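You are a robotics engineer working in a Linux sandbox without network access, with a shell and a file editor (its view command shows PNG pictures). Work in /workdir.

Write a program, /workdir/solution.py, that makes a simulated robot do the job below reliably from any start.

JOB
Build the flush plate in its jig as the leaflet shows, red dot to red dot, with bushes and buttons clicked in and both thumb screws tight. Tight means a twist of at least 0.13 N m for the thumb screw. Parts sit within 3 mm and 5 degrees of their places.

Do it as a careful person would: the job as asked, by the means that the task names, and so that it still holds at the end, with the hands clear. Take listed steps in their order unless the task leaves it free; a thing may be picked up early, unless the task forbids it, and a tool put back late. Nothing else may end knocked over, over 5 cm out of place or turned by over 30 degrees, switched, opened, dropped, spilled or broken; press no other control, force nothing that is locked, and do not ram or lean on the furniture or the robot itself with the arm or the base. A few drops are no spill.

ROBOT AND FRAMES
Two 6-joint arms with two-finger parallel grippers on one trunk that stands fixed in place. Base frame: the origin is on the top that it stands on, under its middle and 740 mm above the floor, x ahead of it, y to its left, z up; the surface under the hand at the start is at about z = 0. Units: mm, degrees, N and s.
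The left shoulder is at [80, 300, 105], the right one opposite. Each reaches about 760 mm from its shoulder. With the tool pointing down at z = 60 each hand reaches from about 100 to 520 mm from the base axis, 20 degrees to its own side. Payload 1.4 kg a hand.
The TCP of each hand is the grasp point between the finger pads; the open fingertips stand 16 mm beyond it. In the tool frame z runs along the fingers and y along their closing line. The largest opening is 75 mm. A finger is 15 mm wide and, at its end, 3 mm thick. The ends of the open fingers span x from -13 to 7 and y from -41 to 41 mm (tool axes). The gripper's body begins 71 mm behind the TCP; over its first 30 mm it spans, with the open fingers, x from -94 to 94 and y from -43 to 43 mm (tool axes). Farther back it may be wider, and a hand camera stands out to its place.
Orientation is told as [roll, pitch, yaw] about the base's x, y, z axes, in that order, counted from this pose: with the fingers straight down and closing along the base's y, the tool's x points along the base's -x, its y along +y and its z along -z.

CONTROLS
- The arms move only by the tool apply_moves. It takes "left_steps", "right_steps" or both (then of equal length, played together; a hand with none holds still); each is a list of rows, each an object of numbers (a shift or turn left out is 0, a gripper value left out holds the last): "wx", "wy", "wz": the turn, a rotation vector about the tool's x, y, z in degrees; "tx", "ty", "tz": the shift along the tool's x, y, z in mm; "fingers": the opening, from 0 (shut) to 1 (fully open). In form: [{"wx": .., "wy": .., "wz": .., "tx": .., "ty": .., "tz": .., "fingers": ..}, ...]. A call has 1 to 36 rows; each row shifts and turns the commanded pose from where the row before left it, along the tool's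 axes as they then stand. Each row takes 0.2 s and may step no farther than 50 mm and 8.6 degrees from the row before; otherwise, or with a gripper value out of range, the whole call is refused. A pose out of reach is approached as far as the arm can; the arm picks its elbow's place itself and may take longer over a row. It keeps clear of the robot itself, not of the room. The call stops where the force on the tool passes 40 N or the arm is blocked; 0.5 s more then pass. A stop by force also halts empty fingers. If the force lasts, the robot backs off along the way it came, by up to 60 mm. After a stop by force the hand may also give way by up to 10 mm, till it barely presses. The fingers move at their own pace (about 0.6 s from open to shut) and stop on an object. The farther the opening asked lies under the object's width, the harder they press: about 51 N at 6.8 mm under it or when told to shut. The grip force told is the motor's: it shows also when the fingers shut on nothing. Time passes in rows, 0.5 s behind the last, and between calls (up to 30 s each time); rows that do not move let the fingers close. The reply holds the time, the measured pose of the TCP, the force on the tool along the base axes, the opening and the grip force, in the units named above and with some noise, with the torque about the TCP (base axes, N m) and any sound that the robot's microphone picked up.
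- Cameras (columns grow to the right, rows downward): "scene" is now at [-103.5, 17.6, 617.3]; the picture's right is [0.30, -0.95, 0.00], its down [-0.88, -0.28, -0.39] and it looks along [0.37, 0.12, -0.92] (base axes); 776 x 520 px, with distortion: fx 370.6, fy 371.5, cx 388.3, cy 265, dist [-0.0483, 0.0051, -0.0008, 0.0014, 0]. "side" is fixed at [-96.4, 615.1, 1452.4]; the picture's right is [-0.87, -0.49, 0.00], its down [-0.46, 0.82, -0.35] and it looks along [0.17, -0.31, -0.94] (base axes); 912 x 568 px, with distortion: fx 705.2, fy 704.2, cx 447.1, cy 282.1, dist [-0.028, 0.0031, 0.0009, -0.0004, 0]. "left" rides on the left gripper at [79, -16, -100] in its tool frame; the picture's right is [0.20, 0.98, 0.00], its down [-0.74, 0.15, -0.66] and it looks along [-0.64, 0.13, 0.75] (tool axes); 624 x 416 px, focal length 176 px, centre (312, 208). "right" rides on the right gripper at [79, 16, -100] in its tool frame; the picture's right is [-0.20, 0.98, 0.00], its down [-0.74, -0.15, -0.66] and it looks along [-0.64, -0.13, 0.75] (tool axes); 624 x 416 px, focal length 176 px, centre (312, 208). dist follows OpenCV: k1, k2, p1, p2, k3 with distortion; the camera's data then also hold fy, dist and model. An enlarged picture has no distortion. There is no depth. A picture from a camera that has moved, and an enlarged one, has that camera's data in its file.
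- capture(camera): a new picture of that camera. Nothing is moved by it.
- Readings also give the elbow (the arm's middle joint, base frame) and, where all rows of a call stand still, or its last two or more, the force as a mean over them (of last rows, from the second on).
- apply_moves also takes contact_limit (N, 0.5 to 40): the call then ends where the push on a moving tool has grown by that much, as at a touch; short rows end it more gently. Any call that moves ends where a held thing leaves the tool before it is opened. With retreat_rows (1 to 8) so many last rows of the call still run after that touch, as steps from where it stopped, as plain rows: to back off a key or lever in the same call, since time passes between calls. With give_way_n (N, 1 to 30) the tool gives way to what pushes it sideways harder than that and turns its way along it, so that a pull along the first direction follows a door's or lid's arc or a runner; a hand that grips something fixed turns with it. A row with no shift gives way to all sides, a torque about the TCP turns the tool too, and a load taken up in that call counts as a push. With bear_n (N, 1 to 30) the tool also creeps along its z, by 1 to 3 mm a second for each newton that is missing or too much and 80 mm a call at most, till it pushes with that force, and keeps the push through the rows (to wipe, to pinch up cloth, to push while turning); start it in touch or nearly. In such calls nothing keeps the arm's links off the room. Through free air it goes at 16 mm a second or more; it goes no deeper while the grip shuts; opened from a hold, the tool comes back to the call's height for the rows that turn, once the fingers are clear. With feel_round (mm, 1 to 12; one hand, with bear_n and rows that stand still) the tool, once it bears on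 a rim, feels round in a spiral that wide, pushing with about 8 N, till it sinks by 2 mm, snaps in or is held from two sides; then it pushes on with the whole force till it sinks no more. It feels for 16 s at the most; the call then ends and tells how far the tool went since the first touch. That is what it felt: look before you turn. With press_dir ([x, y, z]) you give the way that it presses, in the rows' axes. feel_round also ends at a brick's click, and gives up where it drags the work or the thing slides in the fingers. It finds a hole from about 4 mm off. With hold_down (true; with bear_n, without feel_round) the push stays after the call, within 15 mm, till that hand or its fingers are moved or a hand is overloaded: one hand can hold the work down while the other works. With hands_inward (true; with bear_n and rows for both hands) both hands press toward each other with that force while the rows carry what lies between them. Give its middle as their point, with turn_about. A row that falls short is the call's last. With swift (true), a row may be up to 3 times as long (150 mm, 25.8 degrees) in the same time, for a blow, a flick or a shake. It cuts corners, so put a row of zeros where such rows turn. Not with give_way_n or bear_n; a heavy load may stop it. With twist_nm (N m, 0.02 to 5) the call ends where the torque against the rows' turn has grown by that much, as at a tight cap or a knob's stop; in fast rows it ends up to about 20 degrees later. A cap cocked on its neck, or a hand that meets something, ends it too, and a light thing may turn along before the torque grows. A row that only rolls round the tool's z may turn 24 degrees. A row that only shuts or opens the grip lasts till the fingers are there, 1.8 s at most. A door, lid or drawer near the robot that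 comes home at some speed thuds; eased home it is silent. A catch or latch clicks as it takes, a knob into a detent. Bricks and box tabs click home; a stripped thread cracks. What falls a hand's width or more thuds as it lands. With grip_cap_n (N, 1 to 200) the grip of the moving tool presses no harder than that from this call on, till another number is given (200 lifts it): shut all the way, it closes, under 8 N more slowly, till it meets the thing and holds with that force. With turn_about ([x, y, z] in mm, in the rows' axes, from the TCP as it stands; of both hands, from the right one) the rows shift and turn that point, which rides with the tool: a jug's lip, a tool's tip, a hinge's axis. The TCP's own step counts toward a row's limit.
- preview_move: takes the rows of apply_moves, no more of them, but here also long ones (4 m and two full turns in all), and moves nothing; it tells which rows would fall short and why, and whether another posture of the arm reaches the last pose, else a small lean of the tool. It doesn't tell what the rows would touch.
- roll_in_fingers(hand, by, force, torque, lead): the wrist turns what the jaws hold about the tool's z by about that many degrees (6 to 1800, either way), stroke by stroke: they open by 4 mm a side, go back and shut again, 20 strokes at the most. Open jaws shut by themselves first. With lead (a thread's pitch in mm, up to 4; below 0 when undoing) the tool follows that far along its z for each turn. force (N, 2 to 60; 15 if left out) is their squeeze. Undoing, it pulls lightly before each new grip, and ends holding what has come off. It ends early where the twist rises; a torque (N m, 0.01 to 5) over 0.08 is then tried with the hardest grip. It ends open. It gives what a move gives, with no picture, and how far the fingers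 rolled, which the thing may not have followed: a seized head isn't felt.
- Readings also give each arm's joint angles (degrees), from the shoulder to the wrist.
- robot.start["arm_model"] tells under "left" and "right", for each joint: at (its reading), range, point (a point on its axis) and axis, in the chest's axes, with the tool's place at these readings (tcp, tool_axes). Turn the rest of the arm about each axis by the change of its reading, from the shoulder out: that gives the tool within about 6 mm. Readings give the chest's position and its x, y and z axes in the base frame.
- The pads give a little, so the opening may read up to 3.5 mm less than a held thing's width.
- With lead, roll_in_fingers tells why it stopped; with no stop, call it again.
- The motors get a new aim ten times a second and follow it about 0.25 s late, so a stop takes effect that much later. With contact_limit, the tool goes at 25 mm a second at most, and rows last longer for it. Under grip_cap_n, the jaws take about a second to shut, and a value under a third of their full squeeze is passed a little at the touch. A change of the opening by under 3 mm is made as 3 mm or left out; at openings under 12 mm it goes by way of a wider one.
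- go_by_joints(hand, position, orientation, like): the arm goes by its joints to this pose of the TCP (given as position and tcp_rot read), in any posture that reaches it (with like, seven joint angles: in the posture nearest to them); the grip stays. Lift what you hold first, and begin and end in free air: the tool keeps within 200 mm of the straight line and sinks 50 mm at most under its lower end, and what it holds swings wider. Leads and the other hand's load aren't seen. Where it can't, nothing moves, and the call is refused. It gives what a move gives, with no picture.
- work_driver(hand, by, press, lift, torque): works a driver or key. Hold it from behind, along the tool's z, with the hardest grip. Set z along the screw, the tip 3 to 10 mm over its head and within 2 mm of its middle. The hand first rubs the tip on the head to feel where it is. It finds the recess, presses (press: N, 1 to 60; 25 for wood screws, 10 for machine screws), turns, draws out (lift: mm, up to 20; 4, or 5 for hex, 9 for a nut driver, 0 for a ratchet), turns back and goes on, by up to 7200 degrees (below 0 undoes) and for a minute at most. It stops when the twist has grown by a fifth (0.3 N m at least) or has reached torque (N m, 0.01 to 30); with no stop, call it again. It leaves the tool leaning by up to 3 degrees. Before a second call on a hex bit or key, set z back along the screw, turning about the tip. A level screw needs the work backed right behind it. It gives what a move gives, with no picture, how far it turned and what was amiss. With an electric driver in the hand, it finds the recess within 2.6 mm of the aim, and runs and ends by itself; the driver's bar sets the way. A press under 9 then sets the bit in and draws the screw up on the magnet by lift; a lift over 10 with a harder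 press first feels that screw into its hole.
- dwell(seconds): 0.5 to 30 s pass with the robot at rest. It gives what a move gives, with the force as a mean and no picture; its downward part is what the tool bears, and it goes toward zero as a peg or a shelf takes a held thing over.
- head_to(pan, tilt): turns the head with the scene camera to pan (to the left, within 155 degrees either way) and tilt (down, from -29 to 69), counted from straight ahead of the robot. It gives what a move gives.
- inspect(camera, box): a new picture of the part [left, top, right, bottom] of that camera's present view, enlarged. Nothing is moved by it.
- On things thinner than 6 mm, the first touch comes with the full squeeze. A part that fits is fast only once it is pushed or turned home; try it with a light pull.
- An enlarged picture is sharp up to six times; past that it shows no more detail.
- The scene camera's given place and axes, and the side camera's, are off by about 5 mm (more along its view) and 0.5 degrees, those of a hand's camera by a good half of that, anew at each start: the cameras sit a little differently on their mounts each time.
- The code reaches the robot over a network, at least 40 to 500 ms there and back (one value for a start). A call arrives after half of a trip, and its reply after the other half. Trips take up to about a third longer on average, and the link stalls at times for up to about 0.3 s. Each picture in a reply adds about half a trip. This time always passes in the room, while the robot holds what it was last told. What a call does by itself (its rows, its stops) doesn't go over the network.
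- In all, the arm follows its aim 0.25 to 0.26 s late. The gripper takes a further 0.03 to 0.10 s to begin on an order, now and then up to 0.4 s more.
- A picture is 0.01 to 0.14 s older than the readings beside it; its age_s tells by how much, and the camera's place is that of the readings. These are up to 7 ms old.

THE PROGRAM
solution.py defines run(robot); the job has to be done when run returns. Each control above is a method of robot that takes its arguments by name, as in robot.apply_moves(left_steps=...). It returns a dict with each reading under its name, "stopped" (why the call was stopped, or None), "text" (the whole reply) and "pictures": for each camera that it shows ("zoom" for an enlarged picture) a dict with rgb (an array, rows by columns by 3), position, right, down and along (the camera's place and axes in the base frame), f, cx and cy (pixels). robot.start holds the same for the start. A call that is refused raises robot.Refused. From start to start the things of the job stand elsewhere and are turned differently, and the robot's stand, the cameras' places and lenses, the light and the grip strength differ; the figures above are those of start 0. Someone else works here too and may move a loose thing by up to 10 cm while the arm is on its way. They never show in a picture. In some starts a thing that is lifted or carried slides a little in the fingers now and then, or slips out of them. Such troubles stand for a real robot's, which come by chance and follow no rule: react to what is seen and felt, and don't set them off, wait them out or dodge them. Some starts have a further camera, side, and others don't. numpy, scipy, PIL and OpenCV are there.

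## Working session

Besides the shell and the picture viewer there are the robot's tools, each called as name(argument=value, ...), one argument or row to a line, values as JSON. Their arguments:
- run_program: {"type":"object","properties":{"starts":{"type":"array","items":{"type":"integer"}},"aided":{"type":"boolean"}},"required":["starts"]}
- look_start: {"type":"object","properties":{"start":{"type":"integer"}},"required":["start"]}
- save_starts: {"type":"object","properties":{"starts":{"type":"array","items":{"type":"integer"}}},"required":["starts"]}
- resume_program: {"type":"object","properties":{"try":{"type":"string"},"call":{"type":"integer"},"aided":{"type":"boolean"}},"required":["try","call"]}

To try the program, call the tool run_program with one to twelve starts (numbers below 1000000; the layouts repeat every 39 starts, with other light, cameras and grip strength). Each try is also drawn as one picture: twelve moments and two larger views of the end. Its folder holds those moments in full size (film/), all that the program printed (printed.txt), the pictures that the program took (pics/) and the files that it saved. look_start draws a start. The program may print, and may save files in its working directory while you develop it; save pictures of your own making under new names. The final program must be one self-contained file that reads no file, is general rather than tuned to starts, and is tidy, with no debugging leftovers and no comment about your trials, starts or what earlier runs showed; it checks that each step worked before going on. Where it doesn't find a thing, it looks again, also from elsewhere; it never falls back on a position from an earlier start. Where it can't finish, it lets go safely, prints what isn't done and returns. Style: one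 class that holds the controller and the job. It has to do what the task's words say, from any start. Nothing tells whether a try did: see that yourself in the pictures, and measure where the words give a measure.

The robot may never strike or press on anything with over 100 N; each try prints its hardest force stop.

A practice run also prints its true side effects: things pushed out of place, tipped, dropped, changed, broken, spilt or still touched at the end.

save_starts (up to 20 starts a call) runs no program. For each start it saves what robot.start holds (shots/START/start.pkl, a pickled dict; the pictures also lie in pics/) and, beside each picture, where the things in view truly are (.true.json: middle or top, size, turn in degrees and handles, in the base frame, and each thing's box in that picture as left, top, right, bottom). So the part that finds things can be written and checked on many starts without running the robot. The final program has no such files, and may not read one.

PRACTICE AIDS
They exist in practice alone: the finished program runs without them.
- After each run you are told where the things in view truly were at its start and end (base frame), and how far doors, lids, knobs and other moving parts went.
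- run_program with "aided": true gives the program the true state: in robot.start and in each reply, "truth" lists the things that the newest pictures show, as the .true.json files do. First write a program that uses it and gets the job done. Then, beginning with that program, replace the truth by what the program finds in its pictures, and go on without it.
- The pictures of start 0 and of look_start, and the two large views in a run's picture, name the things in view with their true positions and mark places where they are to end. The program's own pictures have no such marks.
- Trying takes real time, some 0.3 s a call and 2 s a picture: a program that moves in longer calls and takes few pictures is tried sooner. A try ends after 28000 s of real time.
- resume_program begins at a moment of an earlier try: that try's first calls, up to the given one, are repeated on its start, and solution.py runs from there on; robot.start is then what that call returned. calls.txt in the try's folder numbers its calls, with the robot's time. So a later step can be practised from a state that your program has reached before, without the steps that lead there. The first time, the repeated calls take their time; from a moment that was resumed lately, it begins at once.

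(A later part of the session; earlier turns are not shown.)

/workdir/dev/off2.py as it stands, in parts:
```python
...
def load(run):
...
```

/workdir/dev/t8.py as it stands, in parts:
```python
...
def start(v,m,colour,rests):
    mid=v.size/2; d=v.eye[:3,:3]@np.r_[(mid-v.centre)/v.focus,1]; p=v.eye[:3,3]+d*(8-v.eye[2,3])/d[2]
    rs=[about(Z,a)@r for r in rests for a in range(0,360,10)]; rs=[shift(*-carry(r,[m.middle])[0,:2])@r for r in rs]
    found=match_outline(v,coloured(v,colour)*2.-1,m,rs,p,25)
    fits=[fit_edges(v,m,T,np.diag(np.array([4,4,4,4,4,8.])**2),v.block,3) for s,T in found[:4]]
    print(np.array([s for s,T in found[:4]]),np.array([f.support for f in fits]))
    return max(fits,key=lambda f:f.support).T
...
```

run_program(
  starts=[321,312,318,314,331,343,346,347,348,334,339,345],
  aided=false,
)

```text
start 321: the program ran to its end; ended at 1467 s after 1048 calls; force stops 0; side effects: none; picture: runs/046_start321/film.png
truly, at the start (base frame, mm): back frame middle [73.0, 512.0, 16.0], turned -2.0 degrees; face plate middle [320.0, 548.0, 7.0], turned 86.0 degrees; blue push rod middle [236.0, -225.0, 21.0], turned 146.0 degrees; rocker middle [7.0, -190.0, 5.0], turned 98.0 degrees; green push rod middle [39.0, -77.0, 5.0], turned 166.0 degrees; rocker middle [338.0, -179.0, 5.0], turned 176.0 degrees; spring middle [201.0, -64.0, 45.0], turned -88.0 degrees; spring middle [202.0, -104.0, 45.0], turned -88.0 degrees; spring middle [204.0, -144.0, 45.0], turned -88.0 degrees; spring middle [206.0, -184.0, 45.0], turned -88.0 degrees; guide bush middle [54.0, 176.0, 9.0], turned -26.0 degrees; thumb screw middle [254.0, -340.0, 11.0], turned -103.0 degrees; large button middle [378.0, -21.0, 8.0], turned -126.0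 degrees; guide bush middle [-10.0, 137.0, 9.0], turned 87.0 degrees; thumb screw middle [250.0, -261.0, 11.0], turned 143.0 degrees; small button middle [421.0, -279.0, 8.0], turned 77.0 degrees
truly, at the end (base frame, mm): back frame middle [195.0, 180.0, 34.0], turned -90.0 degrees; face plate middle [195.0, 181.0, 41.0], turned -90.0 degrees; blue push rod middle [194.0, 242.0, 24.0], turned -93.0 degrees; rocker middle [195.0, 108.0, 46.0], turned -90.0 degrees; green push rod middle [195.0, 118.0, 24.0], turned -46.0 degrees; rocker middle [194.0, 252.0, 46.0], turned 90.0 degrees; spring middle [176.0, 194.0, 37.0], turned -15.0 degrees; spring middle [212.0, 194.0, 37.0], turned 1.0 degrees; spring middle [176.0, 140.0, 37.0], turned -32.0 degrees; spring middle [212.0, 140.0, 37.0], turned -106.0 degrees; guide bush middle [195.0, 118.0, 23.0], turned 99.0 degrees; thumb screw middle [196.0, 66.0, 45.0], turned 83.0 degrees; large button middle [195.0, 223.0, 48.0], turned -89.0 degrees; guide bush middle [195.0, 242.0, 23.0], turned 164.0 degrees; thumb screw middle [194.0, 294.0, 45.0], turned 79.0 degrees; small button middle [195.0, 120.0, 48.0], turned 90.0 degrees
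The flush plate is built.

start 312: the program ran to its end; ended at 1329 s after 832 calls; force stops 0; side effects: none; picture: runs/046_start312/film.png
truly, at the start (base frame, mm): back frame middle [219.0, 504.0, 16.0], turned 118.0 degrees; face plate middle [494.0, 569.0, 7.0], turned 56.0 degrees; blue push rod middle [393.0, -145.0, 5.0], turned 85.0 degrees; rocker middle [54.0, -149.0, 5.0], turned -70.0 degrees; green push rod middle [213.0, -129.0, 21.0], turned 71.0 degrees; rocker middle [574.0, -177.0, 5.0], turned 170.0 degrees; spring middle [289.0, -40.0, 45.0], turned -90.0 degrees; spring middle [289.0, -80.0, 45.0], turned -90.0 degrees; spring middle [289.0, -120.0, 45.0], turned -90.0 degrees; spring middle [289.0, -160.0, 45.0], turned -90.0 degrees; guide bush middle [422.0, 271.0, 9.0], turned -48.0 degrees; thumb screw middle [169.0, -257.0, 11.0], turned 120.0 degrees; large button middle [467.0, 41.0, 8.0], turned -93.0 degrees; guide bush middle [356.0, -215.0, 9.0], turned 65.0 degrees; thumb screw middle [211.0, -327.0, 11.0], turned 93.0 degrees; small button middle [450.0, -74.0, 8.0], turned 94.0 degrees
truly, at the end (base frame, mm): back frame middle [295.0, 180.0, 34.0], turned -90.0 degrees; face plate middle [294.0, 179.0, 41.0], turned -90.0 degrees; blue push rod middle [294.0, 241.0, 24.0], turned -163.0 degrees; rocker middle [294.0, 252.0, 46.0], turned 90.0 degrees; green push rod middle [294.0, 118.0, 24.0], turned 154.0 degrees; rocker middle [294.0, 107.0, 46.0], turned -89.0 degrees; spring middle [276.0, 193.0, 37.0], turned -76.0 degrees; spring middle [312.0, 193.0, 37.0], turned -75.0 degrees; spring middle [277.0, 139.0, 37.0], turned -121.0 degrees; spring middle [312.0, 140.0, 37.0], turned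 -120.0 degrees; thumb screw middle [294.0, 294.0, 45.0], turned -157.0 degrees; large button middle [295.0, 223.0, 48.0], turned -90.0 degrees; guide bush middle [295.0, 118.0, 23.0], turned -126.0 degrees; thumb screw middle [295.0, 66.0, 45.0], turned 169.0 degrees; small button middle [295.0, 120.0, 48.0], turned 90.0 degrees; parts board middle [265.0, -140.0, 20.0], turned -90.0 degrees
The flush plate is built.

start 318: the program ran to its end; ended at 1330 s after 903 calls; force stops 0; side effects: none; picture: runs/046_start318/film.png
truly, at the start (base frame, mm): back frame middle [160.0, 498.0, 16.0], turned 126.0 degrees; face plate middle [503.0, 452.0, 7.0], turned -115.0 degrees; blue push rod middle [411.0, 18.0, 5.0], turned 102.0 degrees; rocker middle [127.0, -240.0, 5.0], turned -83.0 degrees; green push rod middle [105.0, -124.0, 5.0], turned -40.0 degrees; rocker middle [511.0, -401.0, 5.0], turned -71.0 degrees; spring middle [289.0, -140.0, 45.0], turned -90.0 degrees; spring middle [289.0, -180.0, 45.0], turned -90.0 degrees; spring middle [289.0, -220.0, 45.0], turned -90.0 degrees; spring middle [289.0, -260.0, 45.0], turned -90.0 degrees; guide bush middle [444.0, 148.0, 9.0], turned -119.0 degrees; thumb screw middle [404.0, -399.0, 11.0], turned 164.0 degrees; large button middle [488.0, 49.0, 8.0], turned -92.0 degrees; guide bush middle [461.0, -223.0, 9.0], turned -84.0 degrees; thumb screw middle [319.0, -100.0, 15.0], turned -81.0 degrees; small button middle [231.0, -460.0, 8.0], turned 44.0 degrees
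truly, at the end (base frame, mm): back frame middle [295.0, 80.0, 34.0], turned -90.0 degrees; face plate middle [294.0, 79.0, 41.0], turned -90.0 degrees; blue push rod middle [294.0, 142.0, 24.0], turned 17.0 degrees; rocker middle [294.0, 8.0, 46.0], turned -90.0 degrees; green push rod middle [295.0, 18.0, 24.0], turned -3.0 degrees; rocker middle [294.0, 152.0, 46.0], turned 90.0 degrees; spring middle [276.0, 93.0, 37.0], turned -105.0 degrees; spring middle [312.0, 94.0, 37.0], turned -13.0 degrees; spring middle [276.0, 39.0, 37.0], turned 31.0 degrees; spring middle [312.0, 40.0, 37.0], turned -44.0 degrees; guide bush middle [294.0, 142.0, 23.0], turned -123.0 degrees; thumb screw middle [295.0, -34.0, 45.0], turned 131.0 degrees; large button middle [294.0, 123.0, 48.0], turned -90.0 degrees; guide bush middle [295.0, 18.0, 23.0], turned 48.0 degrees; thumb screw middle [294.0, 194.0, 45.0], turned -57.0 degrees; small button middle [295.0, 20.0, 48.0], turned 90.0 degrees
Setback while trying to put in a screw: something holds the right hand back
The flush plate is built.

start 314: the program ran to its end; ended at 2009 s after 1326 calls; force stops 0; side effects: none; picture: runs/046_start314/film.png
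truly, at the start (base frame, mm): back frame middle [197.0, 56.0, 16.0], turned -61.0 degrees; face plate middle [540.0, 4.0, 7.0], turned -4.0 degrees; blue push rod middle [423.0, -614.0, 5.0], turned -12.0 degrees; rocker middle [173.0, -773.0, 5.0], turned 22.0 degrees; green push rod middle [407.0, -695.0, 5.0], turned 98.0 degrees; rocker middle [170.0, -606.0, 5.0], turned 22.0 degrees; spring middle [289.0, -540.0, 45.0], turned -90.0 degrees; spring middle [289.0, -580.0, 45.0], turned -90.0 degrees; spring middle [289.0, -620.0, 45.0], turned -90.0 degrees; spring middle [289.0, -660.0, 45.0], turned -90.0 degrees; guide bush middle [138.0, -345.0, 9.0], turned -171.0 degrees; thumb screw middle [350.0, -497.0, 11.0], turned -29.0 degrees; large button middle [39.0, -510.0, 8.0], turned 50.0 degrees; guide bush middle [405.0, -785.0, 9.0], turned -113.0 degrees; thumb screw middle [310.0, -796.0, 11.0], turned 6.0 degrees; small button middle [523.0, -704.0, 8.0], turned 173.0 degrees
truly, at the end (base frame, mm): back frame middle [295.0, -321.0, 34.0], turned -90.0 degrees; face plate middle [294.0, -321.0, 41.0], turned -90.0 degrees; blue push rod middle [294.0, -259.0, 24.0], turned -9.0 degrees; rocker middle [294.0, -393.0, 46.0], turned -90.0 degrees; green push rod middle [294.0, -383.0, 24.0], turned 10.0 degrees; rocker middle [295.0, -249.0, 46.0], turned 90.0 degrees; spring middle [276.0, -307.0, 37.0], turned -60.0 degrees; spring middle [312.0, -307.0, 37.0], turned -60.0 degrees; spring middle [276.0, -361.0, 37.0], turned -76.0 degrees; spring middle [313.0, -361.0, 37.0], turned -14.0 degrees; guide bush middle [295.0, -383.0, 23.0], turned -34.0 degrees; thumb screw middle [295.0, -207.0, 45.0], turned -166.0 degrees; large button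 middle [295.0, -278.0, 48.0], turned 90.0 degrees; guide bush middle [295.0, -259.0, 23.0], turned -84.0 degrees; thumb screw middle [295.0, -435.0, 45.0], turned 163.0 degrees; small button middle [295.0, -381.0, 48.0], turned -90.0 degrees
Setback while trying to put in a bush: no bush is found
Setback while trying to put in a bush: no bush is found
The flush plate is built.

start 331: the program ran to its end; ended at 1300 s after 897 calls; force stops 0; side effects: none; picture: runs/046_start331/film.png
truly, at the start (base frame, mm): back frame middle [149.0, 584.0, 16.0], turned 44.0 degrees; face plate middle [472.0, 712.0, 7.0], turned -108.0 degrees; blue push rod middle [350.0, -120.0, 5.0], turned 110.0 degrees; rocker middle [165.0, -164.0, 5.0], turned 142.0 degrees; green push rod middle [380.0, 56.0, 5.0], turned 130.0 degrees; rocker middle [270.0, -228.0, 5.0], turned -20.0 degrees; spring middle [289.0, 60.0, 45.0], turned -90.0 degrees; spring middle [289.0, 20.0, 45.0], turned -90.0 degrees; spring middle [289.0, -20.0, 45.0], turned -90.0 degrees; spring middle [289.0, -60.0, 45.0], turned -90.0 degrees; guide bush middle [170.0, 238.0, 9.0], turned 34.0 degrees; thumb screw middle [197.0, -81.0, 11.0], turned -13.0 degrees; large button middle [485.0, 244.0, 8.0], turned 102.0 degrees; guide bush middle [137.0, 278.0, 9.0], turned -60.0 degrees; thumb screw middle [261.0, 100.0, 11.0], turned -125.0 degrees; small button middle [474.0, 57.0, 8.0], turned 159.0 degrees
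truly, at the end (base frame, mm): back frame middle [295.0, 280.0, 34.0], turned -90.0 degrees; face plate middle [295.0, 279.0, 41.0], turned -90.0 degrees; blue push rod middle [294.0, 341.0, 24.0], turned -169.0 degrees; rocker middle [294.0, 352.0, 46.0], turned 90.0 degrees; green push rod middle [295.0, 217.0, 24.0], turned 10.0 degrees; rocker middle [295.0, 207.0, 46.0], turned -90.0 degrees; spring middle [277.0, 293.0, 37.0], turned -63.0 degrees; spring middle [313.0, 293.0, 37.0], turned -89.0 degrees; spring middle [277.0, 239.0, 37.0], turned -90.0 degrees; spring middle [313.0, 239.0, 37.0], turned -1.0 degrees; guide bush middle [295.0, 342.0, 23.0], turned -58.0 degrees; thumb screw middle [295.0, 394.0, 45.0], turned -173.0 degrees; large button middle [295.0, 323.0, 48.0], turned 90.0 degrees; guide bush middle [295.0, 218.0, 23.0], turned 12.0 degrees; thumb screw middle [296.0, 166.0, 45.0], turned -152.0 degrees; small button middle [295.0, 220.0, 48.0], turned 90.0 degrees
The bush sits in its place and has been pressed hard, but no click was heard.
Setback while trying to put in a rocker: the left arm falls short
The flush plate is built.

start 343: the program ran to its end; ended at 1201 s after 850 calls; force stops 0; side effects: none; picture: runs/046_start343/film.png
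truly, at the start (base frame, mm): back frame middle [129.0, 590.0, 16.0], turned -109.0 degrees; face plate middle [373.0, 680.0, 7.0], turned 59.0 degrees; blue push rod middle [140.0, 99.0, 5.0], turned -12.0 degrees; rocker middle [541.0, -204.0, 5.0], turned -98.0 degrees; green push rod middle [332.0, -227.0, 5.0], turned -19.0 degrees; rocker middle [254.0, -226.0, 5.0], turned 51.0 degrees; spring middle [317.0, 68.0, 45.0], turned -92.0 degrees; spring middle [316.0, 28.0, 45.0], turned -92.0 degrees; spring middle [315.0, -12.0, 45.0], turned -92.0 degrees; spring middle [314.0, -52.0, 45.0], turned -92.0 degrees; guide bush middle [479.0, -27.0, 9.0], turned -13.0 degrees; thumb screw middle [322.0, -271.0, 11.0], turned 89.0 degrees; large button middle [423.0, 118.0, 8.0], turned -98.0 degrees; guide bush middle [127.0, 266.0, 9.0], turned 66.0 degrees; thumb screw middle [233.0, -165.0, 11.0], turned 116.0 degrees; small button middle [468.0, 290.0, 8.0], turned -33.0 degrees
truly, at the end (base frame, mm): back frame middle [295.0, 280.0, 34.0], turned -90.0 degrees; face plate middle [295.0, 280.0, 41.0], turned -90.0 degrees; blue push rod middle [295.0, 342.0, 24.0], turned -171.0 degrees; rocker middle [294.0, 208.0, 46.0], turned -90.0 degrees; green push rod middle [295.0, 218.0, 24.0], turned -21.0 degrees; rocker middle [295.0, 352.0, 46.0], turned 90.0 degrees; spring middle [277.0, 294.0, 37.0], turned -91.0 degrees; spring middle [313.0, 294.0, 37.0], turned -91.0 degrees; spring middle [277.0, 240.0, 37.0], turned -118.0 degrees; spring middle [313.0, 240.0, 37.0], turned -32.0 degrees; guide bush middle [295.0, 342.0, 23.0], turned 140.0 degrees; thumb screw middle [296.0, 394.0, 45.0], turned 148.0 degrees; large button middle [295.0,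 323.0, 48.0], turned -90.0 degrees; guide bush middle [295.0, 218.0, 23.0], turned 172.0 degrees; thumb screw middle [295.0, 166.0, 45.0], turned -146.0 degrees; small button middle [295.0, 220.0, 48.0], turned -90.0 degrees
The flush plate is built.

start 346: the program ran to its end; ended at 1428 s after 842 calls; force stops 0; side effects: none; picture: runs/046_start346/film.png
truly, at the start (base frame, mm): back frame middle [205.0, 522.0, 16.0], turned 72.0 degrees; face plate middle [547.0, 571.0, 7.0], turned -66.0 degrees; blue push rod middle [391.0, -120.0, 5.0], turned 170.0 degrees; rocker middle [551.0, -246.0, 5.0], turned 168.0 degrees; green push rod middle [108.0, -190.0, 5.0], turned 12.0 degrees; rocker middle [417.0, -195.0, 5.0], turned -124.0 degrees; spring middle [301.0, -46.0, 45.0], turned -85.0 degrees; spring middle [304.0, -86.0, 45.0], turned -85.0 degrees; spring middle [308.0, -126.0, 45.0], turned -85.0 degrees; spring middle [311.0, -166.0, 45.0], turned -85.0 degrees; guide bush middle [459.0, -109.0, 9.0], turned -81.0 degrees; thumb screw middle [172.0, 42.0, 11.0], turned 82.0 degrees; large button middle [460.0, 313.0, 8.0], turned 91.0 degrees; guide bush middle [454.0, -3.0, 9.0], turned -62.0 degrees; thumb screw middle [327.0, -309.0, 11.0], turned -71.0 degrees; small button middle [477.0, 155.0, 8.0], turned 107.0 degrees
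truly, at the end (base frame, mm): back frame middle [294.0, 179.0, 34.0], turned -90.0 degrees; face plate middle [294.0, 180.0, 41.0], turned -90.0 degrees; blue push rod middle [295.0, 241.0, 24.0], turned 131.0 degrees; rocker middle [294.0, 107.0, 46.0], turned -90.0 degrees; green push rod middle [294.0, 117.0, 24.0], turned 150.0 degrees; rocker middle [295.0, 251.0, 46.0], turned 90.0 degrees; spring middle [276.0, 194.0, 37.0], turned -92.0 degrees; spring middle [312.0, 193.0, 37.0], turned -76.0 degrees; spring middle [276.0, 139.0, 37.0], turned -49.0 degrees; spring middle [312.0, 139.0, 37.0], turned -107.0 degrees; guide bush middle [294.0, 117.0, 23.0], turned -9.0 degrees; thumb screw middle [295.0, 293.0, 45.0], turned 180.0 degrees; large button middle [295.0, 222.0, 48.0], turned 90.0 degrees; guide bush middle [295.0, 241.0, 23.0], turned 142.0 degrees; thumb screw middle [294.0, 65.0, 45.0], turned -172.0 degrees; small button middle [294.0, 119.0, 48.0], turned 90.0 degrees
Setback while trying to put in a bush: the bush cannot be put in as it is held
The flush plate is built.

start 347: the program ran to its end; ended at 1274 s after 887 calls; force stops 0; side effects: none; picture: runs/046_start347/film.png
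truly, at the start (base frame, mm): back frame middle [136.0, 559.0, 16.0], turned 28.0 degrees; face plate middle [448.0, 477.0, 7.0], turned -142.0 degrees; blue push rod middle [103.0, 169.0, 5.0], turned 146.0 degrees; rocker middle [457.0, -122.0, 5.0], turned 15.0 degrees; green push rod middle [69.0, 120.0, 5.0], turned 112.0 degrees; rocker middle [369.0, -78.0, 5.0], turned 93.0 degrees; spring middle [239.0, -90.0, 45.0], turned -90.0 degrees; spring middle [239.0, -130.0, 45.0], turned -90.0 degrees; spring middle [239.0, -170.0, 45.0], turned -90.0 degrees; spring middle [239.0, -210.0, 45.0], turned -90.0 degrees; guide bush middle [298.0, -108.0, 9.0], turned -82.0 degrees; thumb screw middle [382.0, -20.0, 11.0], turned 84.0 degrees; large button middle [416.0, 108.0, 8.0], turned 167.0 degrees; guide bush middle [113.0, 36.0, 9.0], turned 38.0 degrees; thumb screw middle [278.0, -50.0, 15.0], turned -78.0 degrees; small button middle [505.0, -258.0, 8.0], turned 92.0 degrees
truly, at the end (base frame, mm): back frame middle [245.0, 130.0, 34.0], turned -90.0 degrees; face plate middle [245.0, 131.0, 41.0], turned -90.0 degrees; blue push rod middle [244.0, 192.0, 24.0], turned 161.0 degrees; rocker middle [246.0, 58.0, 46.0], turned -89.0 degrees; green push rod middle [245.0, 68.0, 24.0], turned 60.0 degrees; rocker middle [243.0, 202.0, 46.0], turned 89.0 degrees; spring middle [227.0, 143.0, 37.0], turned -13.0 degrees; spring middle [262.0, 144.0, 37.0], turned -105.0 degrees; spring middle [263.0, 90.0, 37.0], turned -15.0 degrees; spring middle [226.0, 90.0, 37.0], turned -75.0 degrees; guide bush middle [245.0, 68.0, 23.0], turned 33.0 degrees; thumb screw middle [244.0, 244.0, 45.0], turned 174.0 degrees; large button middle [245.0, 173.0, 48.0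], turned 91.0 degrees; guide bush middle [245.0, 192.0, 23.0], turned -58.0 degrees; thumb screw middle [245.0, 16.0, 45.0], turned -174.0 degrees; small button middle [245.0, 70.0, 48.0], turned 91.0 degrees
The flush plate is built.

start 348: the program ran to its end; ended at 1272 s after 892 calls; force stops 0; side effects: none; picture: runs/046_start348/film.png
truly, at the start (base frame, mm): back frame middle [121.0, 532.0, 16.0], turned 22.0 degrees; face plate middle [410.0, 339.0, 7.0], turned -89.0 degrees; blue push rod middle [152.0, -269.0, 5.0], turned 107.0 degrees; rocker middle [123.0, -26.0, 5.0], turned 177.0 degrees; green push rod middle [288.0, -303.0, 5.0], turned 134.0 degrees; rocker middle [446.0, -184.0, 5.0], turned -90.0 degrees; spring middle [239.0, 10.0, 45.0], turned -90.0 degrees; spring middle [239.0, -30.0, 45.0], turned -90.0 degrees; spring middle [239.0, -70.0, 45.0], turned -90.0 degrees; spring middle [239.0, -110.0, 45.0], turned -90.0 degrees; guide bush middle [372.0, -156.0, 9.0], turned 167.0 degrees; thumb screw middle [255.0, -231.0, 11.0], turned -176.0 degrees; large button middle [62.0, 120.0, 8.0], turned -11.0 degrees; guide bush middle [117.0, -141.0, 9.0], turned -5.0 degrees; thumb screw middle [452.0, -124.0, 11.0], turned -22.0 degrees; small button middle [404.0, -5.0, 8.0], turned -82.0 degrees
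truly, at the end (base frame, mm): back frame middle [245.0, 230.0, 34.0], turned -90.0 degrees; face plate middle [244.0, 231.0, 41.0], turned -90.0 degrees; blue push rod middle [244.0, 292.0, 24.0], turned -36.0 degrees; rocker middle [244.0, 302.0, 46.0], turned 89.0 degrees; green push rod middle [244.0, 168.0, 24.0], turned -45.0 degrees; rocker middle [244.0, 158.0, 46.0], turned -90.0 degrees; spring middle [226.0, 244.0, 37.0], turned -91.0 degrees; spring middle [262.0, 244.0, 37.0], turned -90.0 degrees; spring middle [226.0, 190.0, 37.0], turned -178.0 degrees; spring middle [262.0, 190.0, 37.0], turned 0.0 degrees; guide bush middle [245.0, 168.0, 23.0], turned -169.0 degrees; thumb screw middle [245.0, 116.0, 45.0], turned -95.0 degrees; large button middle [245.0, 273.0, 48.0], turned 90.0 degrees; guide bush middle [245.0, 292.0, 23.0], turned -95.0 degrees; thumb screw middle [245.0, 344.0, 45.0], turned 102.0 degrees; small button middle [245.0, 170.0, 48.0], turned -90.0 degrees
Setback while trying to put in a blue rod: something holds the right hand back
Setback while trying to put in a blue rod: something holds the right hand back
Setback while trying to put in a blue rod: something holds the right hand back
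Setback while trying to put in a blue rod: something holds the right hand back
Setback while trying to put in a blue rod: something holds the right hand back
Setback while trying to put in a blue rod: something holds the right hand back
The flush plate is built.

start 334: the program ran to its end; ended at 1595 s after 874 calls; force stops 0; side effects: none; picture: runs/046_start334/film.png
truly, at the start (base frame, mm): back frame middle [425.0, 435.0, 16.0], turned 2.0 degrees; face plate middle [714.0, 393.0, 7.0], turned -117.0 degrees; blue push rod middle [36.0, -131.0, 5.0], turned 76.0 degrees; rocker middle [432.0, -49.0, 5.0], turned 83.0 degrees; green push rod middle [101.0, 52.0, 5.0], turned -165.0 degrees; rocker middle [169.0, 150.0, 5.0], turned -11.0 degrees; spring middle [247.0, 50.0, 45.0], turned -135.0 degrees; spring middle [218.0, 22.0, 45.0], turned -135.0 degrees; spring middle [190.0, -6.0, 45.0], turned -135.0 degrees; spring middle [162.0, -35.0, 45.0], turned -135.0 degrees; guide bush middle [282.0, -32.0, 9.0], turned 30.0 degrees; thumb screw middle [263.0, 102.0, 15.0], turned 105.0 degrees; large button middle [586.0, 119.0, 8.0], turned 36.0 degrees; guide bush middle [246.0, 247.0, 9.0], turned -140.0 degrees; thumb screw middle [288.0, 24.0, 11.0], turned 52.0 degrees; small button middle [162.0, -159.0, 8.0], turned 151.0 degrees
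truly, at the end (base frame, mm): back frame middle [407.0, 202.0, 34.0], turned -135.0 degrees; face plate middle [407.0, 202.0, 41.0], turned -135.0 degrees; blue push rod middle [451.0, 245.0, 24.0], turned 77.0 degrees; rocker middle [357.0, 150.0, 46.0], turned -135.0 degrees; green push rod middle [363.0, 158.0, 24.0], turned -39.0 degrees; rocker middle [458.0, 253.0, 46.0], turned 44.0 degrees; spring middle [404.0, 224.0, 37.0], turned -89.0 degrees; spring middle [430.0, 199.0, 37.0], turned -88.0 degrees; spring middle [366.0, 186.0, 37.0], turned -91.0 degrees; spring middle [392.0, 160.0, 37.0], turned -120.0 degrees; guide bush middle [363.0, 158.0, 23.0], turned -154.0 degrees; thumb screw middle [327.0, 121.0, 45.0], turned 68.0 degrees; large button middle [437.0, 232.0, 48.0], turned 46.0 degrees; guide bush middle [450.0, 246.0, 23.0], turned 88.0 degrees; thumb screw middle [487.0, 283.0, 45.0], turned 131.0 degrees; small button middle [365.0, 159.0, 48.0], turned -135.0 degrees
The flush plate is built.

start 339: the program ran to its end; ended at 1444 s after 1021 calls; force stops 0; side effects: none; picture: runs/046_start339/film.png
truly, at the start (base frame, mm): back frame middle [238.0, 106.0, 16.0], turned -71.0 degrees; face plate middle [443.0, 69.0, 7.0], turned 103.0 degrees; blue push rod middle [463.0, -182.0, 5.0], turned 96.0 degrees; rocker middle [193.0, -711.0, 5.0], turned -85.0 degrees; green push rod middle [463.0, -475.0, 5.0], turned -110.0 degrees; rocker middle [125.0, -567.0, 5.0], turned -90.0 degrees; spring middle [289.0, -440.0, 45.0], turned -90.0 degrees; spring middle [289.0, -480.0, 45.0], turned -90.0 degrees; spring middle [289.0, -520.0, 45.0], turned -90.0 degrees; spring middle [289.0, -560.0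, 45.0], turned -90.0 degrees; guide bush middle [57.0, -489.0, 9.0], turned 69.0 degrees; thumb screw middle [502.0, -559.0, 11.0], turned -10.0 degrees; large button middle [458.0, -379.0, 8.0], turned -136.0 degrees; guide bush middle [477.0, -605.0, 9.0], turned 125.0 degrees; thumb screw middle [240.0, -601.0, 27.0], turned -82.0 degrees; small button middle [409.0, -538.0, 8.0], turned -179.0 degrees
truly, at the end (base frame, mm): back frame middle [295.0, -221.0, 34.0], turned -90.0 degrees; face plate middle [294.0, -221.0, 41.0], turned -90.0 degrees; blue push rod middle [294.0, -158.0, 24.0], turned -7.0 degrees; rocker middle [295.0, -148.0, 46.0], turned 90.0 degrees; green push rod middle [295.0, -283.0, 24.0], turned -13.0 degrees; rocker middle [294.0, -293.0, 46.0], turned -90.0 degrees; spring middle [312.0, -261.0, 37.0], turned -64.0 degrees; spring middle [276.0, -206.0, 37.0], turned -61.0 degrees; spring middle [312.0, -207.0, 37.0], turned -45.0 degrees; spring middle [276.0, -261.0, 37.0], turned -90.0 degrees; guide bush middle [295.0, -159.0, 23.0], turned 117.0 degrees; thumb screw middle [295.0, -107.0, 45.0], turned 148.0 degrees; large button middle [295.0, -178.0, 48.0], turned -90.0 degrees; guide bush middle [295.0, -283.0, 23.0], turned -94.0 degrees; thumb screw middle [295.0, -335.0, 45.0], turned -53.0 degrees; small button middle [295.0, -281.0, 48.0], turned -90.0 degrees
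Setback while trying to put in a spring: no grasp takes the spring to its place
The flush plate is built.

start 345: the program ran to its end; ended at 1120 s after 787 calls; force stops 0; side effects: none; picture: runs/046_start345/film.png
truly, at the start (base frame, mm): back frame middle [110.0, 565.0, 16.0], turned 107.0 degrees; face plate middle [411.0, 648.0, 7.0], turned 68.0 degrees; blue push rod middle [158.0, 172.0, 5.0], turned 83.0 degrees; rocker middle [412.0, 46.0, 5.0], turned 14.0 degrees; green push rod middle [209.0, 207.0, 15.0], turned 162.0 degrees; rocker middle [502.0, 41.0, 5.0], turned 80.0 degrees; spring middle [289.0, 60.0, 45.0], turned -90.0 degrees; spring middle [289.0, 20.0, 45.0], turned -90.0 degrees; spring middle [289.0, -20.0, 45.0], turned -90.0 degrees; spring middle [289.0, -60.0, 45.0], turned -90.0 degrees; guide bush middle [109.0, 47.0, 9.0], turned 145.0 degrees; thumb screw middle [531.0, -8.0, 11.0], turned 153.0 degrees; large button middle [457.0, 229.0, 8.0], turned -134.0 degrees; guide bush middle [395.0, -86.0, 9.0], turned -18.0 degrees; thumb screw middle [318.0, -194.0, 11.0], turned -125.0 degrees; small button middle [407.0, -174.0, 8.0], turned 79.0 degrees
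truly, at the end (base frame, mm): back frame middle [295.0, 280.0, 34.0], turned -90.0 degrees; face plate middle [295.0, 279.0, 41.0], turned -90.0 degrees; blue push rod middle [295.0, 341.0, 24.0], turned 137.0 degrees; rocker middle [295.0, 351.0, 46.0], turned 90.0 degrees; green push rod middle [295.0, 217.0, 24.0], turned 18.0 degrees; rocker middle [295.0, 207.0, 46.0], turned -91.0 degrees; spring middle [277.0, 293.0, 37.0], turned -76.0 degrees; spring middle [314.0, 294.0, 37.0], turned -58.0 degrees; spring middle [277.0, 239.0, 37.0], turned -58.0 degrees; spring middle [313.0, 240.0, 37.0], turned 2.0 degrees; guide bush middle [295.0, 342.0, 23.0], turned 48.0 degrees; thumb screw middle [295.0, 394.0, 45.0], turned 146.0 degrees; large button middle [295.0, 323.0, 48.0], turned -89.0 degrees; guide bush middle [295.0, 218.0, 23.0], turned -19.0 degrees; thumb screw middle [295.0, 166.0, 45.0], turned 122.0 degrees; small button middle [295.0, 220.0, 48.0], turned 91.0 degrees
The flush plate is built.
```

View /workdir/runs/046_start348/film.png

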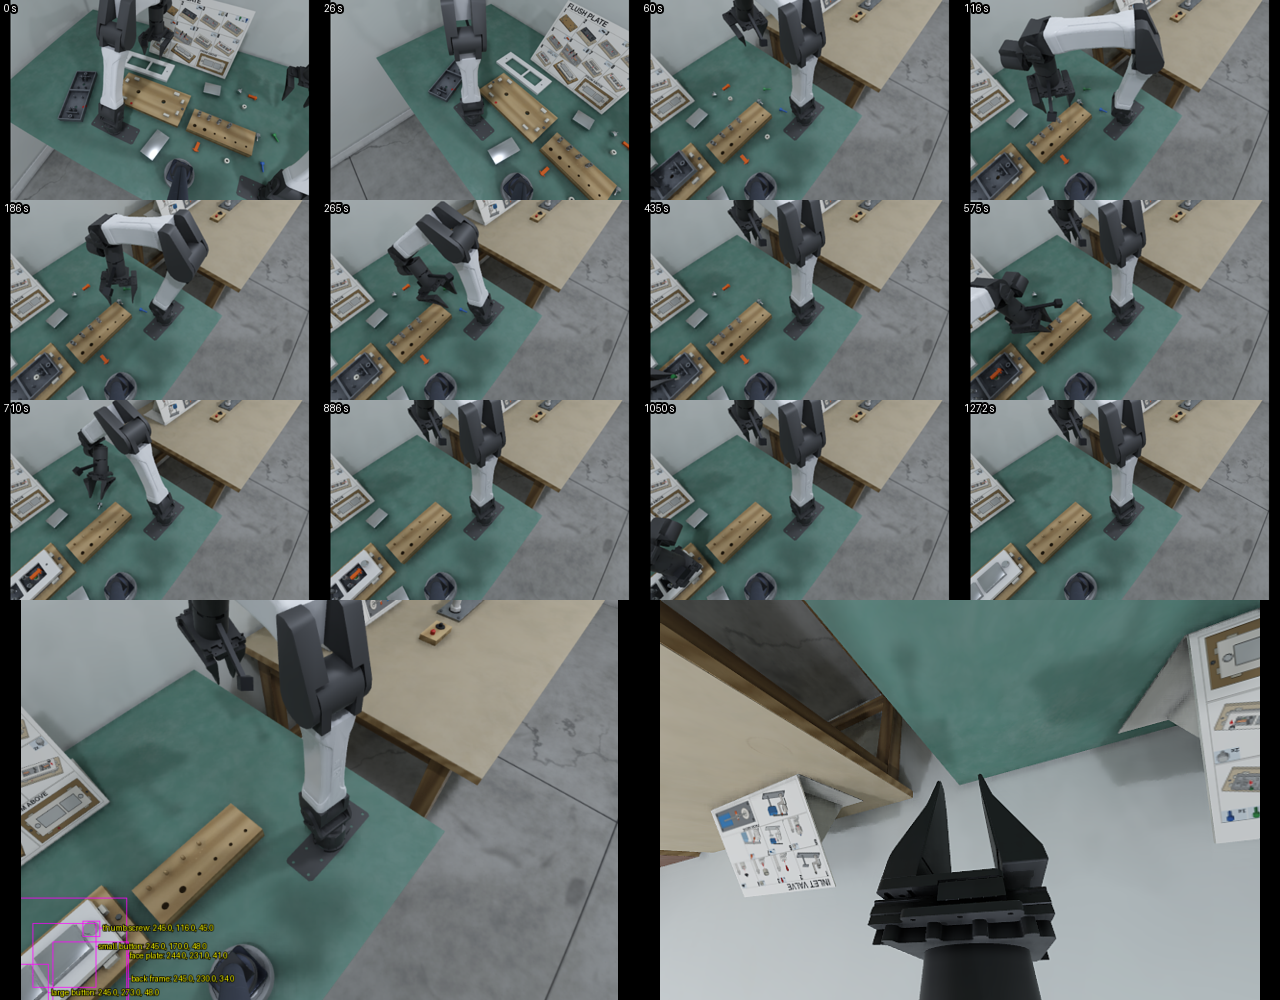

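```bash
cd /workdir; ls runs/046_start348 | head; ls runs/046_start348/pics | wc -l; sed -n 1,5p runs/046_start348/calls.txt | cut -c1-250; cat dev/replay.py | head -80; cat dev/head.txt
```

```text
calls.txt
film
film.png
pics
printed.txt
solution.py
614
1 1.6 s head_to
2 1.6 s capture
3 2.3 s inspect
4 3.0 s inspect
5 4.1 s inspect
import sys; sys.path.insert(0,'/workdir/dev')
from hooks import *
import glob
def records(run):
    F=open(f'/workdir/runs/{run}/rec.pkl','rb'); out=[]
    while True:
        try: e=pickle.load(F)
        except Exception: return out
        if e[0]!='follow': out.append(e)
def pictures(run,first=0):
    """call number -> (reply, picture, camera)"""
    R=records(run); files=[f for f in sorted(glob.glob(f'/workdir/runs/{run}/pics/*.png'),key=lambda f:int(f.split('/')[-1].split('_')[0])) if '/000_' not in f]
    out={}; reply=None; k=0
    for n,(name,kw,r) in enumerate(R,first+1):
        if 'left_position' in r and name not in('capture','inspect'): reply=r
        if name in('capture','inspect'):
            p=list(r['pictures'].values())[0]
            for j in range(k,min(k+3,len(files))):
                js=json.load(open(files[j][:-4]+'.json'))
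                if abs(js['f']-p['f'])<.2 and abs(js['cx']-p['cx'])<.2 and norm(np.array(js['position'])-p['position'])<.3:
                    out[n]=(reply,files[j],kw['camera'],p); k=j+1; break
    return out
def dumps(run): return {int(f.split('/c')[-1][:-4]):f for f in sorted(glob.glob(f'/workdir/runs/{run}/c[0-9]*.pkl'),key=lambda f:int(f.split('/c')[-1][:-4]))}
def view_at(b,P,n):
    reply,f,cam,p=P[n]; b.reply=reply; p=dict(p); p['rgb']=cv2.imread(f)[:,:,::-1].copy()
    v=M.view_of(p,cam,b.casts[cam]); v.n=n
    for h in HANDS: b.forget_slack(h)
    v.eye=b.eye(v); return v
import os; os.environ['OPENBLAS_NUM_THREADS']='1'; os.environ['OMP_NUM_THREADS']='1'
import sys; sys.path.insert(0,'/workdir/dev')
from hooks import *
```

```bash
cd /workdir && awk '$2>190 && $2<400 {printf "%s:%s:%s ", $1,$2,substr($4,1,4)}' runs/046_start348/calls.txt | cut -c1-3500; echo; cat dev/mont.py | head -30; ls runs/046_start348/pics | sed -n 150,260p | tr '\n' ' ' | cut -c1-1500
```

```text
170:191.1:appl 171:191.1:prev 172:195.2:appl 173:195.3:capt 174:195.4:insp 175:199.7:appl 176:199.7:prev 177:201.3:appl 178:201.3:insp 179:203.1:appl 180:203.9:appl 181:204.7:appl 182:205.4:appl 183:206.9:appl 184:208.5:appl 185:208.5:capt 186:211.7:appl 187:211.7:capt 188:211.9:insp 189:216.1:appl 190:216.2:prev 191:217.9:appl 192:218.0:insp 193:219.7:appl 194:220.5:appl 195:221.2:appl 196:222.0:appl 197:223.3:appl 198:224.9:appl 199:225.0:capt 200:237.7:appl 201:237.7:capt 202:237.9:insp 203:242.7:appl 204:242.7:prev 205:246.9:appl 206:246.9:capt 207:247.1:insp 208:251.4:appl 209:251.4:prev 210:253.0:appl 211:253.0:insp 212:255.1:appl 213:255.9:appl 214:256.6:appl 215:257.4:appl 216:258.2:appl 217:258.9:appl 218:260.3:appl 219:261.5:appl 220:261.5:capt 221:264.6:appl 222:264.7:capt 223:264.9:insp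 224:269.1:appl 225:269.1:prev 226:270.9:appl 227:270.9:insp 228:272.9:appl 229:273.7:appl 230:274.4:appl 231:275.2:appl 232:276.7:appl 233:278.4:appl 234:278.5:capt 235:294.4:appl 236:294.4:capt 237:294.5:insp 238:299.6:appl 239:299.6:prev 240:302.4:appl 241:303.1:appl 242:305.6:appl 243:311.7:appl 244:312.5:appl 245:314.3:appl 246:315.4:appl 247:315.5:capt 248:316.0:insp 249:320.5:appl 250:320.5:capt 251:320.8:insp 252:324.2:appl 253:324.3:prev 254:325.8:appl 255:325.9:insp 256:327.4:appl 257:328.9:appl 258:330.5:appl 259:330.6:insp 260:334.8:appl 261:334.8:capt 262:336.4:appl 263:337.7:appl 264:338.5:appl 265:339.4:appl 266:341.0:appl 267:344.9:appl 268:350.7:appl 269:350.7:capt 270:350.9:insp 271:352.0:appl 272:352.0:prev 273:353.8:appl 274:353.8:insp 275:354.6:appl 276:355.4:appl 277:356.2:appl 278:357.6:appl 279:359.4:appl 280:360.8:appl 281:360.8:insp 282:365.1:appl 283:365.2:capt 284:365.4:insp 285:366.9:appl 286:366.9:insp 287:367.8:appl 288:368.6:appl 289:369.9:appl 290:371.3:appl 291:372.1:appl 292:372.8:appl 293:374.6:appl 294:374.6:capt 295:374.9:insp 296:382.0:appl 297:384.6:appl 298:384.7:capt 299:384.9:insp 300:387.0:appl 301:387.0:prev 302:388.6:appl 303:388.6:insp 304:389.4:appl 305:390.9:appl 306:392.7:appl 307:394.1:appl 308:394.1:insp 309:396.9:appl 310:396.9:capt 311:398.5:appl 312:399.9:appl 

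import sys,cv2,numpy as np
out,cols,scale=sys.argv[1],int(sys.argv[2]),float(sys.argv[3])
ims=[]
for f in sys.argv[4:]:
    im=cv2.imread(f)
    if im is None: print('missing',f); continue
    if not ims: H,W=int(im.shape[0]*scale),int(im.shape[1]*scale)
    k=min(W/im.shape[1],H/im.shape[0]); r=cv2.resize(im,None,fx=k,fy=k,interpolation=cv2.INTER_AREA if k<1 else cv2.INTER_CUBIC)[:H,:W]
    im=np.zeros((H,W,3),np.uint8); im[:r.shape[0],:r.shape[1]]=r
    cv2.putText(im,f.split('/')[-1][:-4],(3,13),0,.45,(0,255,255),1); ims.append(im)
while len(ims)%cols: ims.append(ims[0]*0)
cv2.imwrite('/workdir/v/'+out+'.png',np.vstack([np.hstack(ims[i:i+cols]) for i in range(0,len(ims),cols)]))
214_zoom.png 218_zoom.json 218_zoom.png 226_right.json 226_right.png 229_right.json 229_right.png 230_zoom.json 230_zoom.png 234_right.json 234_right.png 235_zoom.json 235_zoom.png 240_zoom.json 240_zoom.png 249_right.json 249_right.png 252_right.json 252_right.png 253_zoom.json 253_zoom.png 257_zoom.json 257_zoom.png 264_right.json 264_right.png 267_right.json 267_right.png 268_zoom.json 268_zoom.png 279_right.json 279_right.png 280_zoom.json 280_zoom.png 282_right.json 282_right.png 283_zoom.json 283_zoom.png 287_zoom.json 287_zoom.png 292_zoom.json 292_zoom.png 294_right.json 294_right.png 303_left.json 303_left.png 304_zoom.json 304_zoom.png 308_zoom.json 308_zoom.png 315_zoom.json 315_zoom.png 317_left.json 317_left.png 318_zoom.json 318_zoom.png 320_zoom.json 320_zoom.png 329_left.json 329_left.png 330_zoom.json 330_zoom.png 333_right.json 333_right.png 334_zoom.json 334_zoom.png 338_zoom.json 338_zoom.png 344_zoom.json 344_zoom.png 346_right.json 346_right.png 355_left.json 355_left.png 356_zoom.json 356_zoom.png 360_zoom.json 360_zoom.png 365_zoom.json 365_zoom.png 367_left.json 367_left.png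 368_zoom.json 368_zoom.png 370_zoom.json 370_zoom.png 379_left.json 379_left.png 380_zoom.json 380_zoom.png 382_left.json 382_left.png 383_zoom.json 383_zoom.png 384_zoom.json 384_zoom.png 388_zoom.json 388_zoom.png 392_zoom.json 392_zoom.png 395_left.json 395_left.png 396_zoom.json 396_zoom.png 398_zoom.json 398_zoom.png 406_left.json 406_left.png 407_zoom.json 407_zoom.png 410_r
```

```bash
cd /workdir/runs/046_start348/pics && ls | grep png | awk -F_ '$1>=140 && $1<=272' | tr '\n' ' '; echo; cat 178_zoom.json 2>/dev/null| head -c 600; echo; python3 - <<'EOF'
import glob,json
for f in sorted(glob.glob('*.json'),key=lambda f:int(f.split('_')[0])):
    n=int(f.split('_')[0])
    if 150<=n<=262:
        j=json.load(open(f)); print(f,[round(x) for x in j['position']],[round(x,2) for x in j['along']],round(j['f']))
EOF
```

```text
157_right.png 158_zoom.png 160_right.png 161_zoom.png 166_zoom.png 173_right.png 176_right.png 177_zoom.png 181_zoom.png 189_right.png 192_right.png 193_zoom.png 197_right.png 198_zoom.png 203_zoom.png 210_right.png 213_right.png 214_zoom.png 218_zoom.png 226_right.png 229_right.png 230_zoom.png 234_right.png 235_zoom.png 240_zoom.png 249_right.png 252_right.png 253_zoom.png 257_zoom.png 264_right.png 267_right.png 268_zoom.png 

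157_right.json [219, 46, 147] [0.17, 0.92, -0.36] 176
158_zoom.json [218, 46, 147] [0.17, 0.92, -0.36] 1058
160_right.json [173, -246, 201] [0.26, -0.01, -0.96] 176
161_zoom.json [173, -246, 201] [0.26, -0.01, -0.96] 1033
166_zoom.json [142, -258, 163] [0.23, -0.02, -0.97] 929
173_right.json [151, -255, 172] [0.22, -0.01, -0.98] 176
176_right.json [176, -246, 200] [0.21, -0.01, -0.98] 176
177_zoom.json [176, -246, 200] [0.21, -0.01, -0.98] 1048
181_zoom.json [142, -261, 163] [0.21, 0.01, -0.98] 929
189_right.json [150, -258, 169] [0.21, 0.01, -0.98] 176
192_right.json [159, -164, 252] [0.23, -0.33, -0.92] 176
193_zoom.json [159, -164, 252] [0.23, -0.33, -0.92] 1058
197_right.json [179, -251, 198] [0.21, 0.02, -0.98] 176
198_zoom.json [179, -251, 198] [0.21, 0.02, -0.98] 1048
203_zoom.json [143, -263, 163] [0.21, 0.02, -0.98] 929
210_right.json [148, -263, 167] [0.2, 0.02, -0.98] 176
213_right.json [180, -253, 200] [0.2, 0.03, -0.98] 176
214_zoom.json [180, -253, 200] [0.2, 0.03, -0.98] 1048
218_zoom.json [145, -266, 164] [0.19, 0.04, -0.98] 941
226_right.json [150, -264, 169] [0.19, 0.04, -0.98] 176
229_right.json [160, -164, 252] [0.23, -0.33, -0.92] 176
230_zoom.json [160, -164, 252] [0.23, -0.33, -0.92] 1048
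234_right.json [181, -256, 197] [0.21, 0.04, -0.98] 176
235_zoom.json [181, -256, 197] [0.21, 0.04, -0.98] 1038
240_zoom.json [144, -268, 163] [0.2, 0.05, -0.98] 929
249_right.json [150, -266, 169] [0.2, 0.07, -0.98] 176
252_right.json [180, -256, 200] [0.19, 0.05, -0.98] 176
253_zoom.json [180, -256, 200] [0.19, 0.05, -0.98] 1058
257_zoom.json [145, -268, 164] [0.19, 0.07, -0.98] 941
```

```bash
cd /workdir/runs/046_start348/pics && python3 /workdir/dev/mont.py m348 3 0.68 166_zoom.png 173_right.png 181_zoom.png 203_zoom.png 210_right.png 218_zoom.png 240_zoom.png 257_zoom.png 264_right.png 268_zoom.png 280_zoom.png 283_zoom.png; ls ../film
```

```text
00_0s.png
01_26s.png
02_60s.png
03_116s.png
04_186s.png
05_265s.png
06_435s.png
07_575s.png
08_710s.png
09_886s.png
10_1050s.png
11_1272s.png
```

View /workdir/v/m348.png

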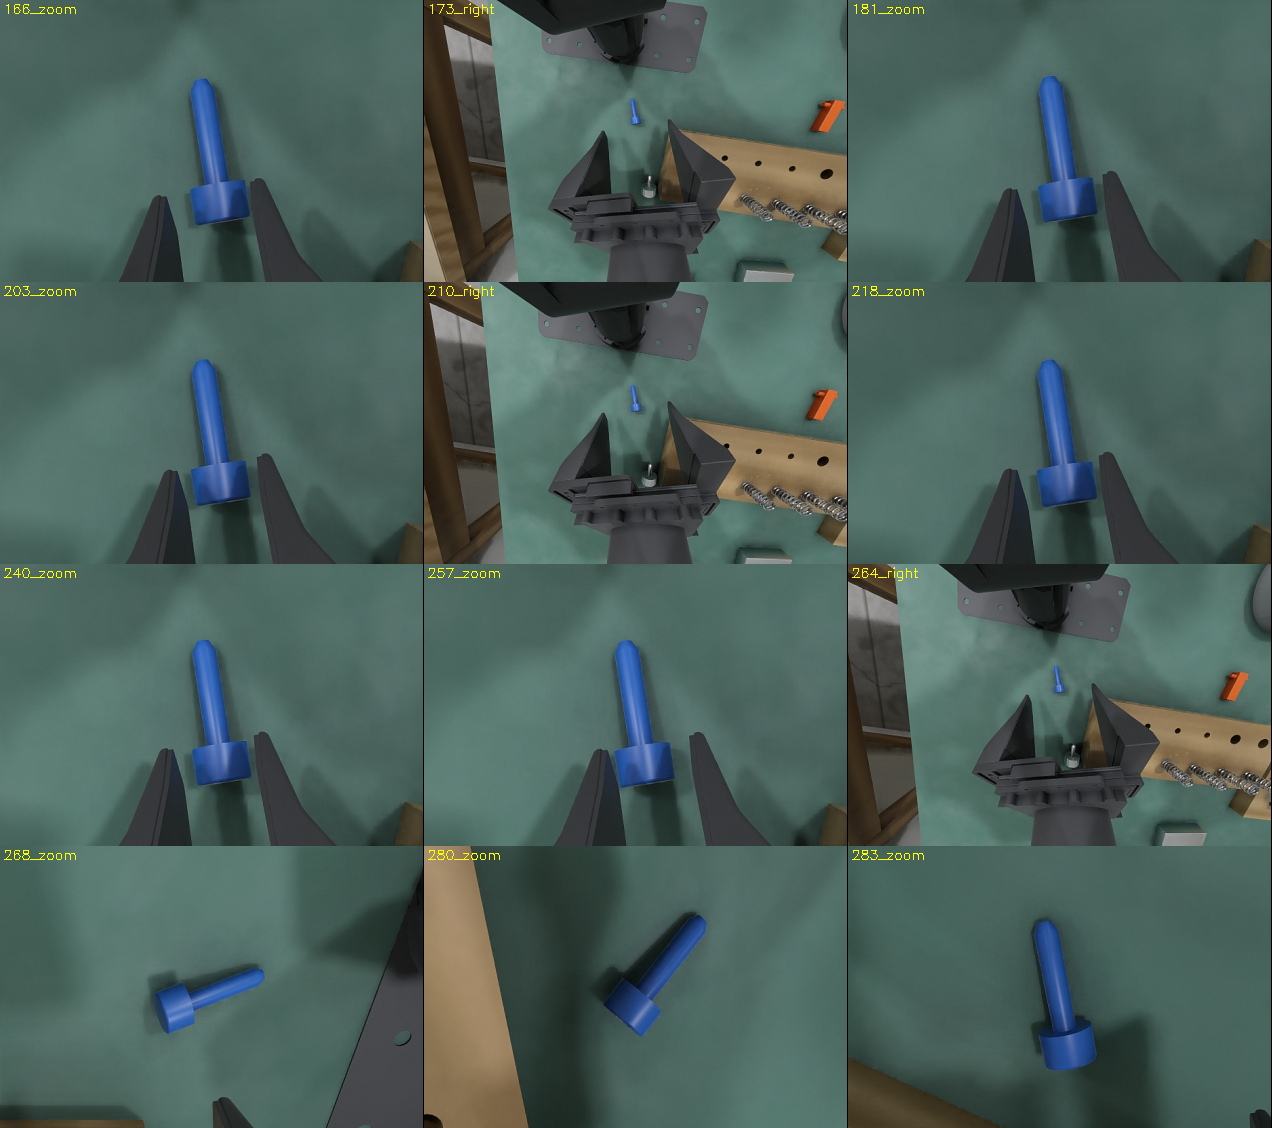

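```bash
cd /workdir && cat > solution.py <<'EOF'
def run(robot):
    print(robot.start["text"][:1500])
    r = robot.preview_move(right_steps=[dict(tz=4)])
    print(r["text"][:600])
    robot.inspect(camera="scene", box=[250,130,490,290])
    robot.capture(camera="right")
    r = robot.dwell(seconds=1)
    print(r["right_force"], r["right_position"], r["right_moment"])
EOF
```

```text
(no output)
```

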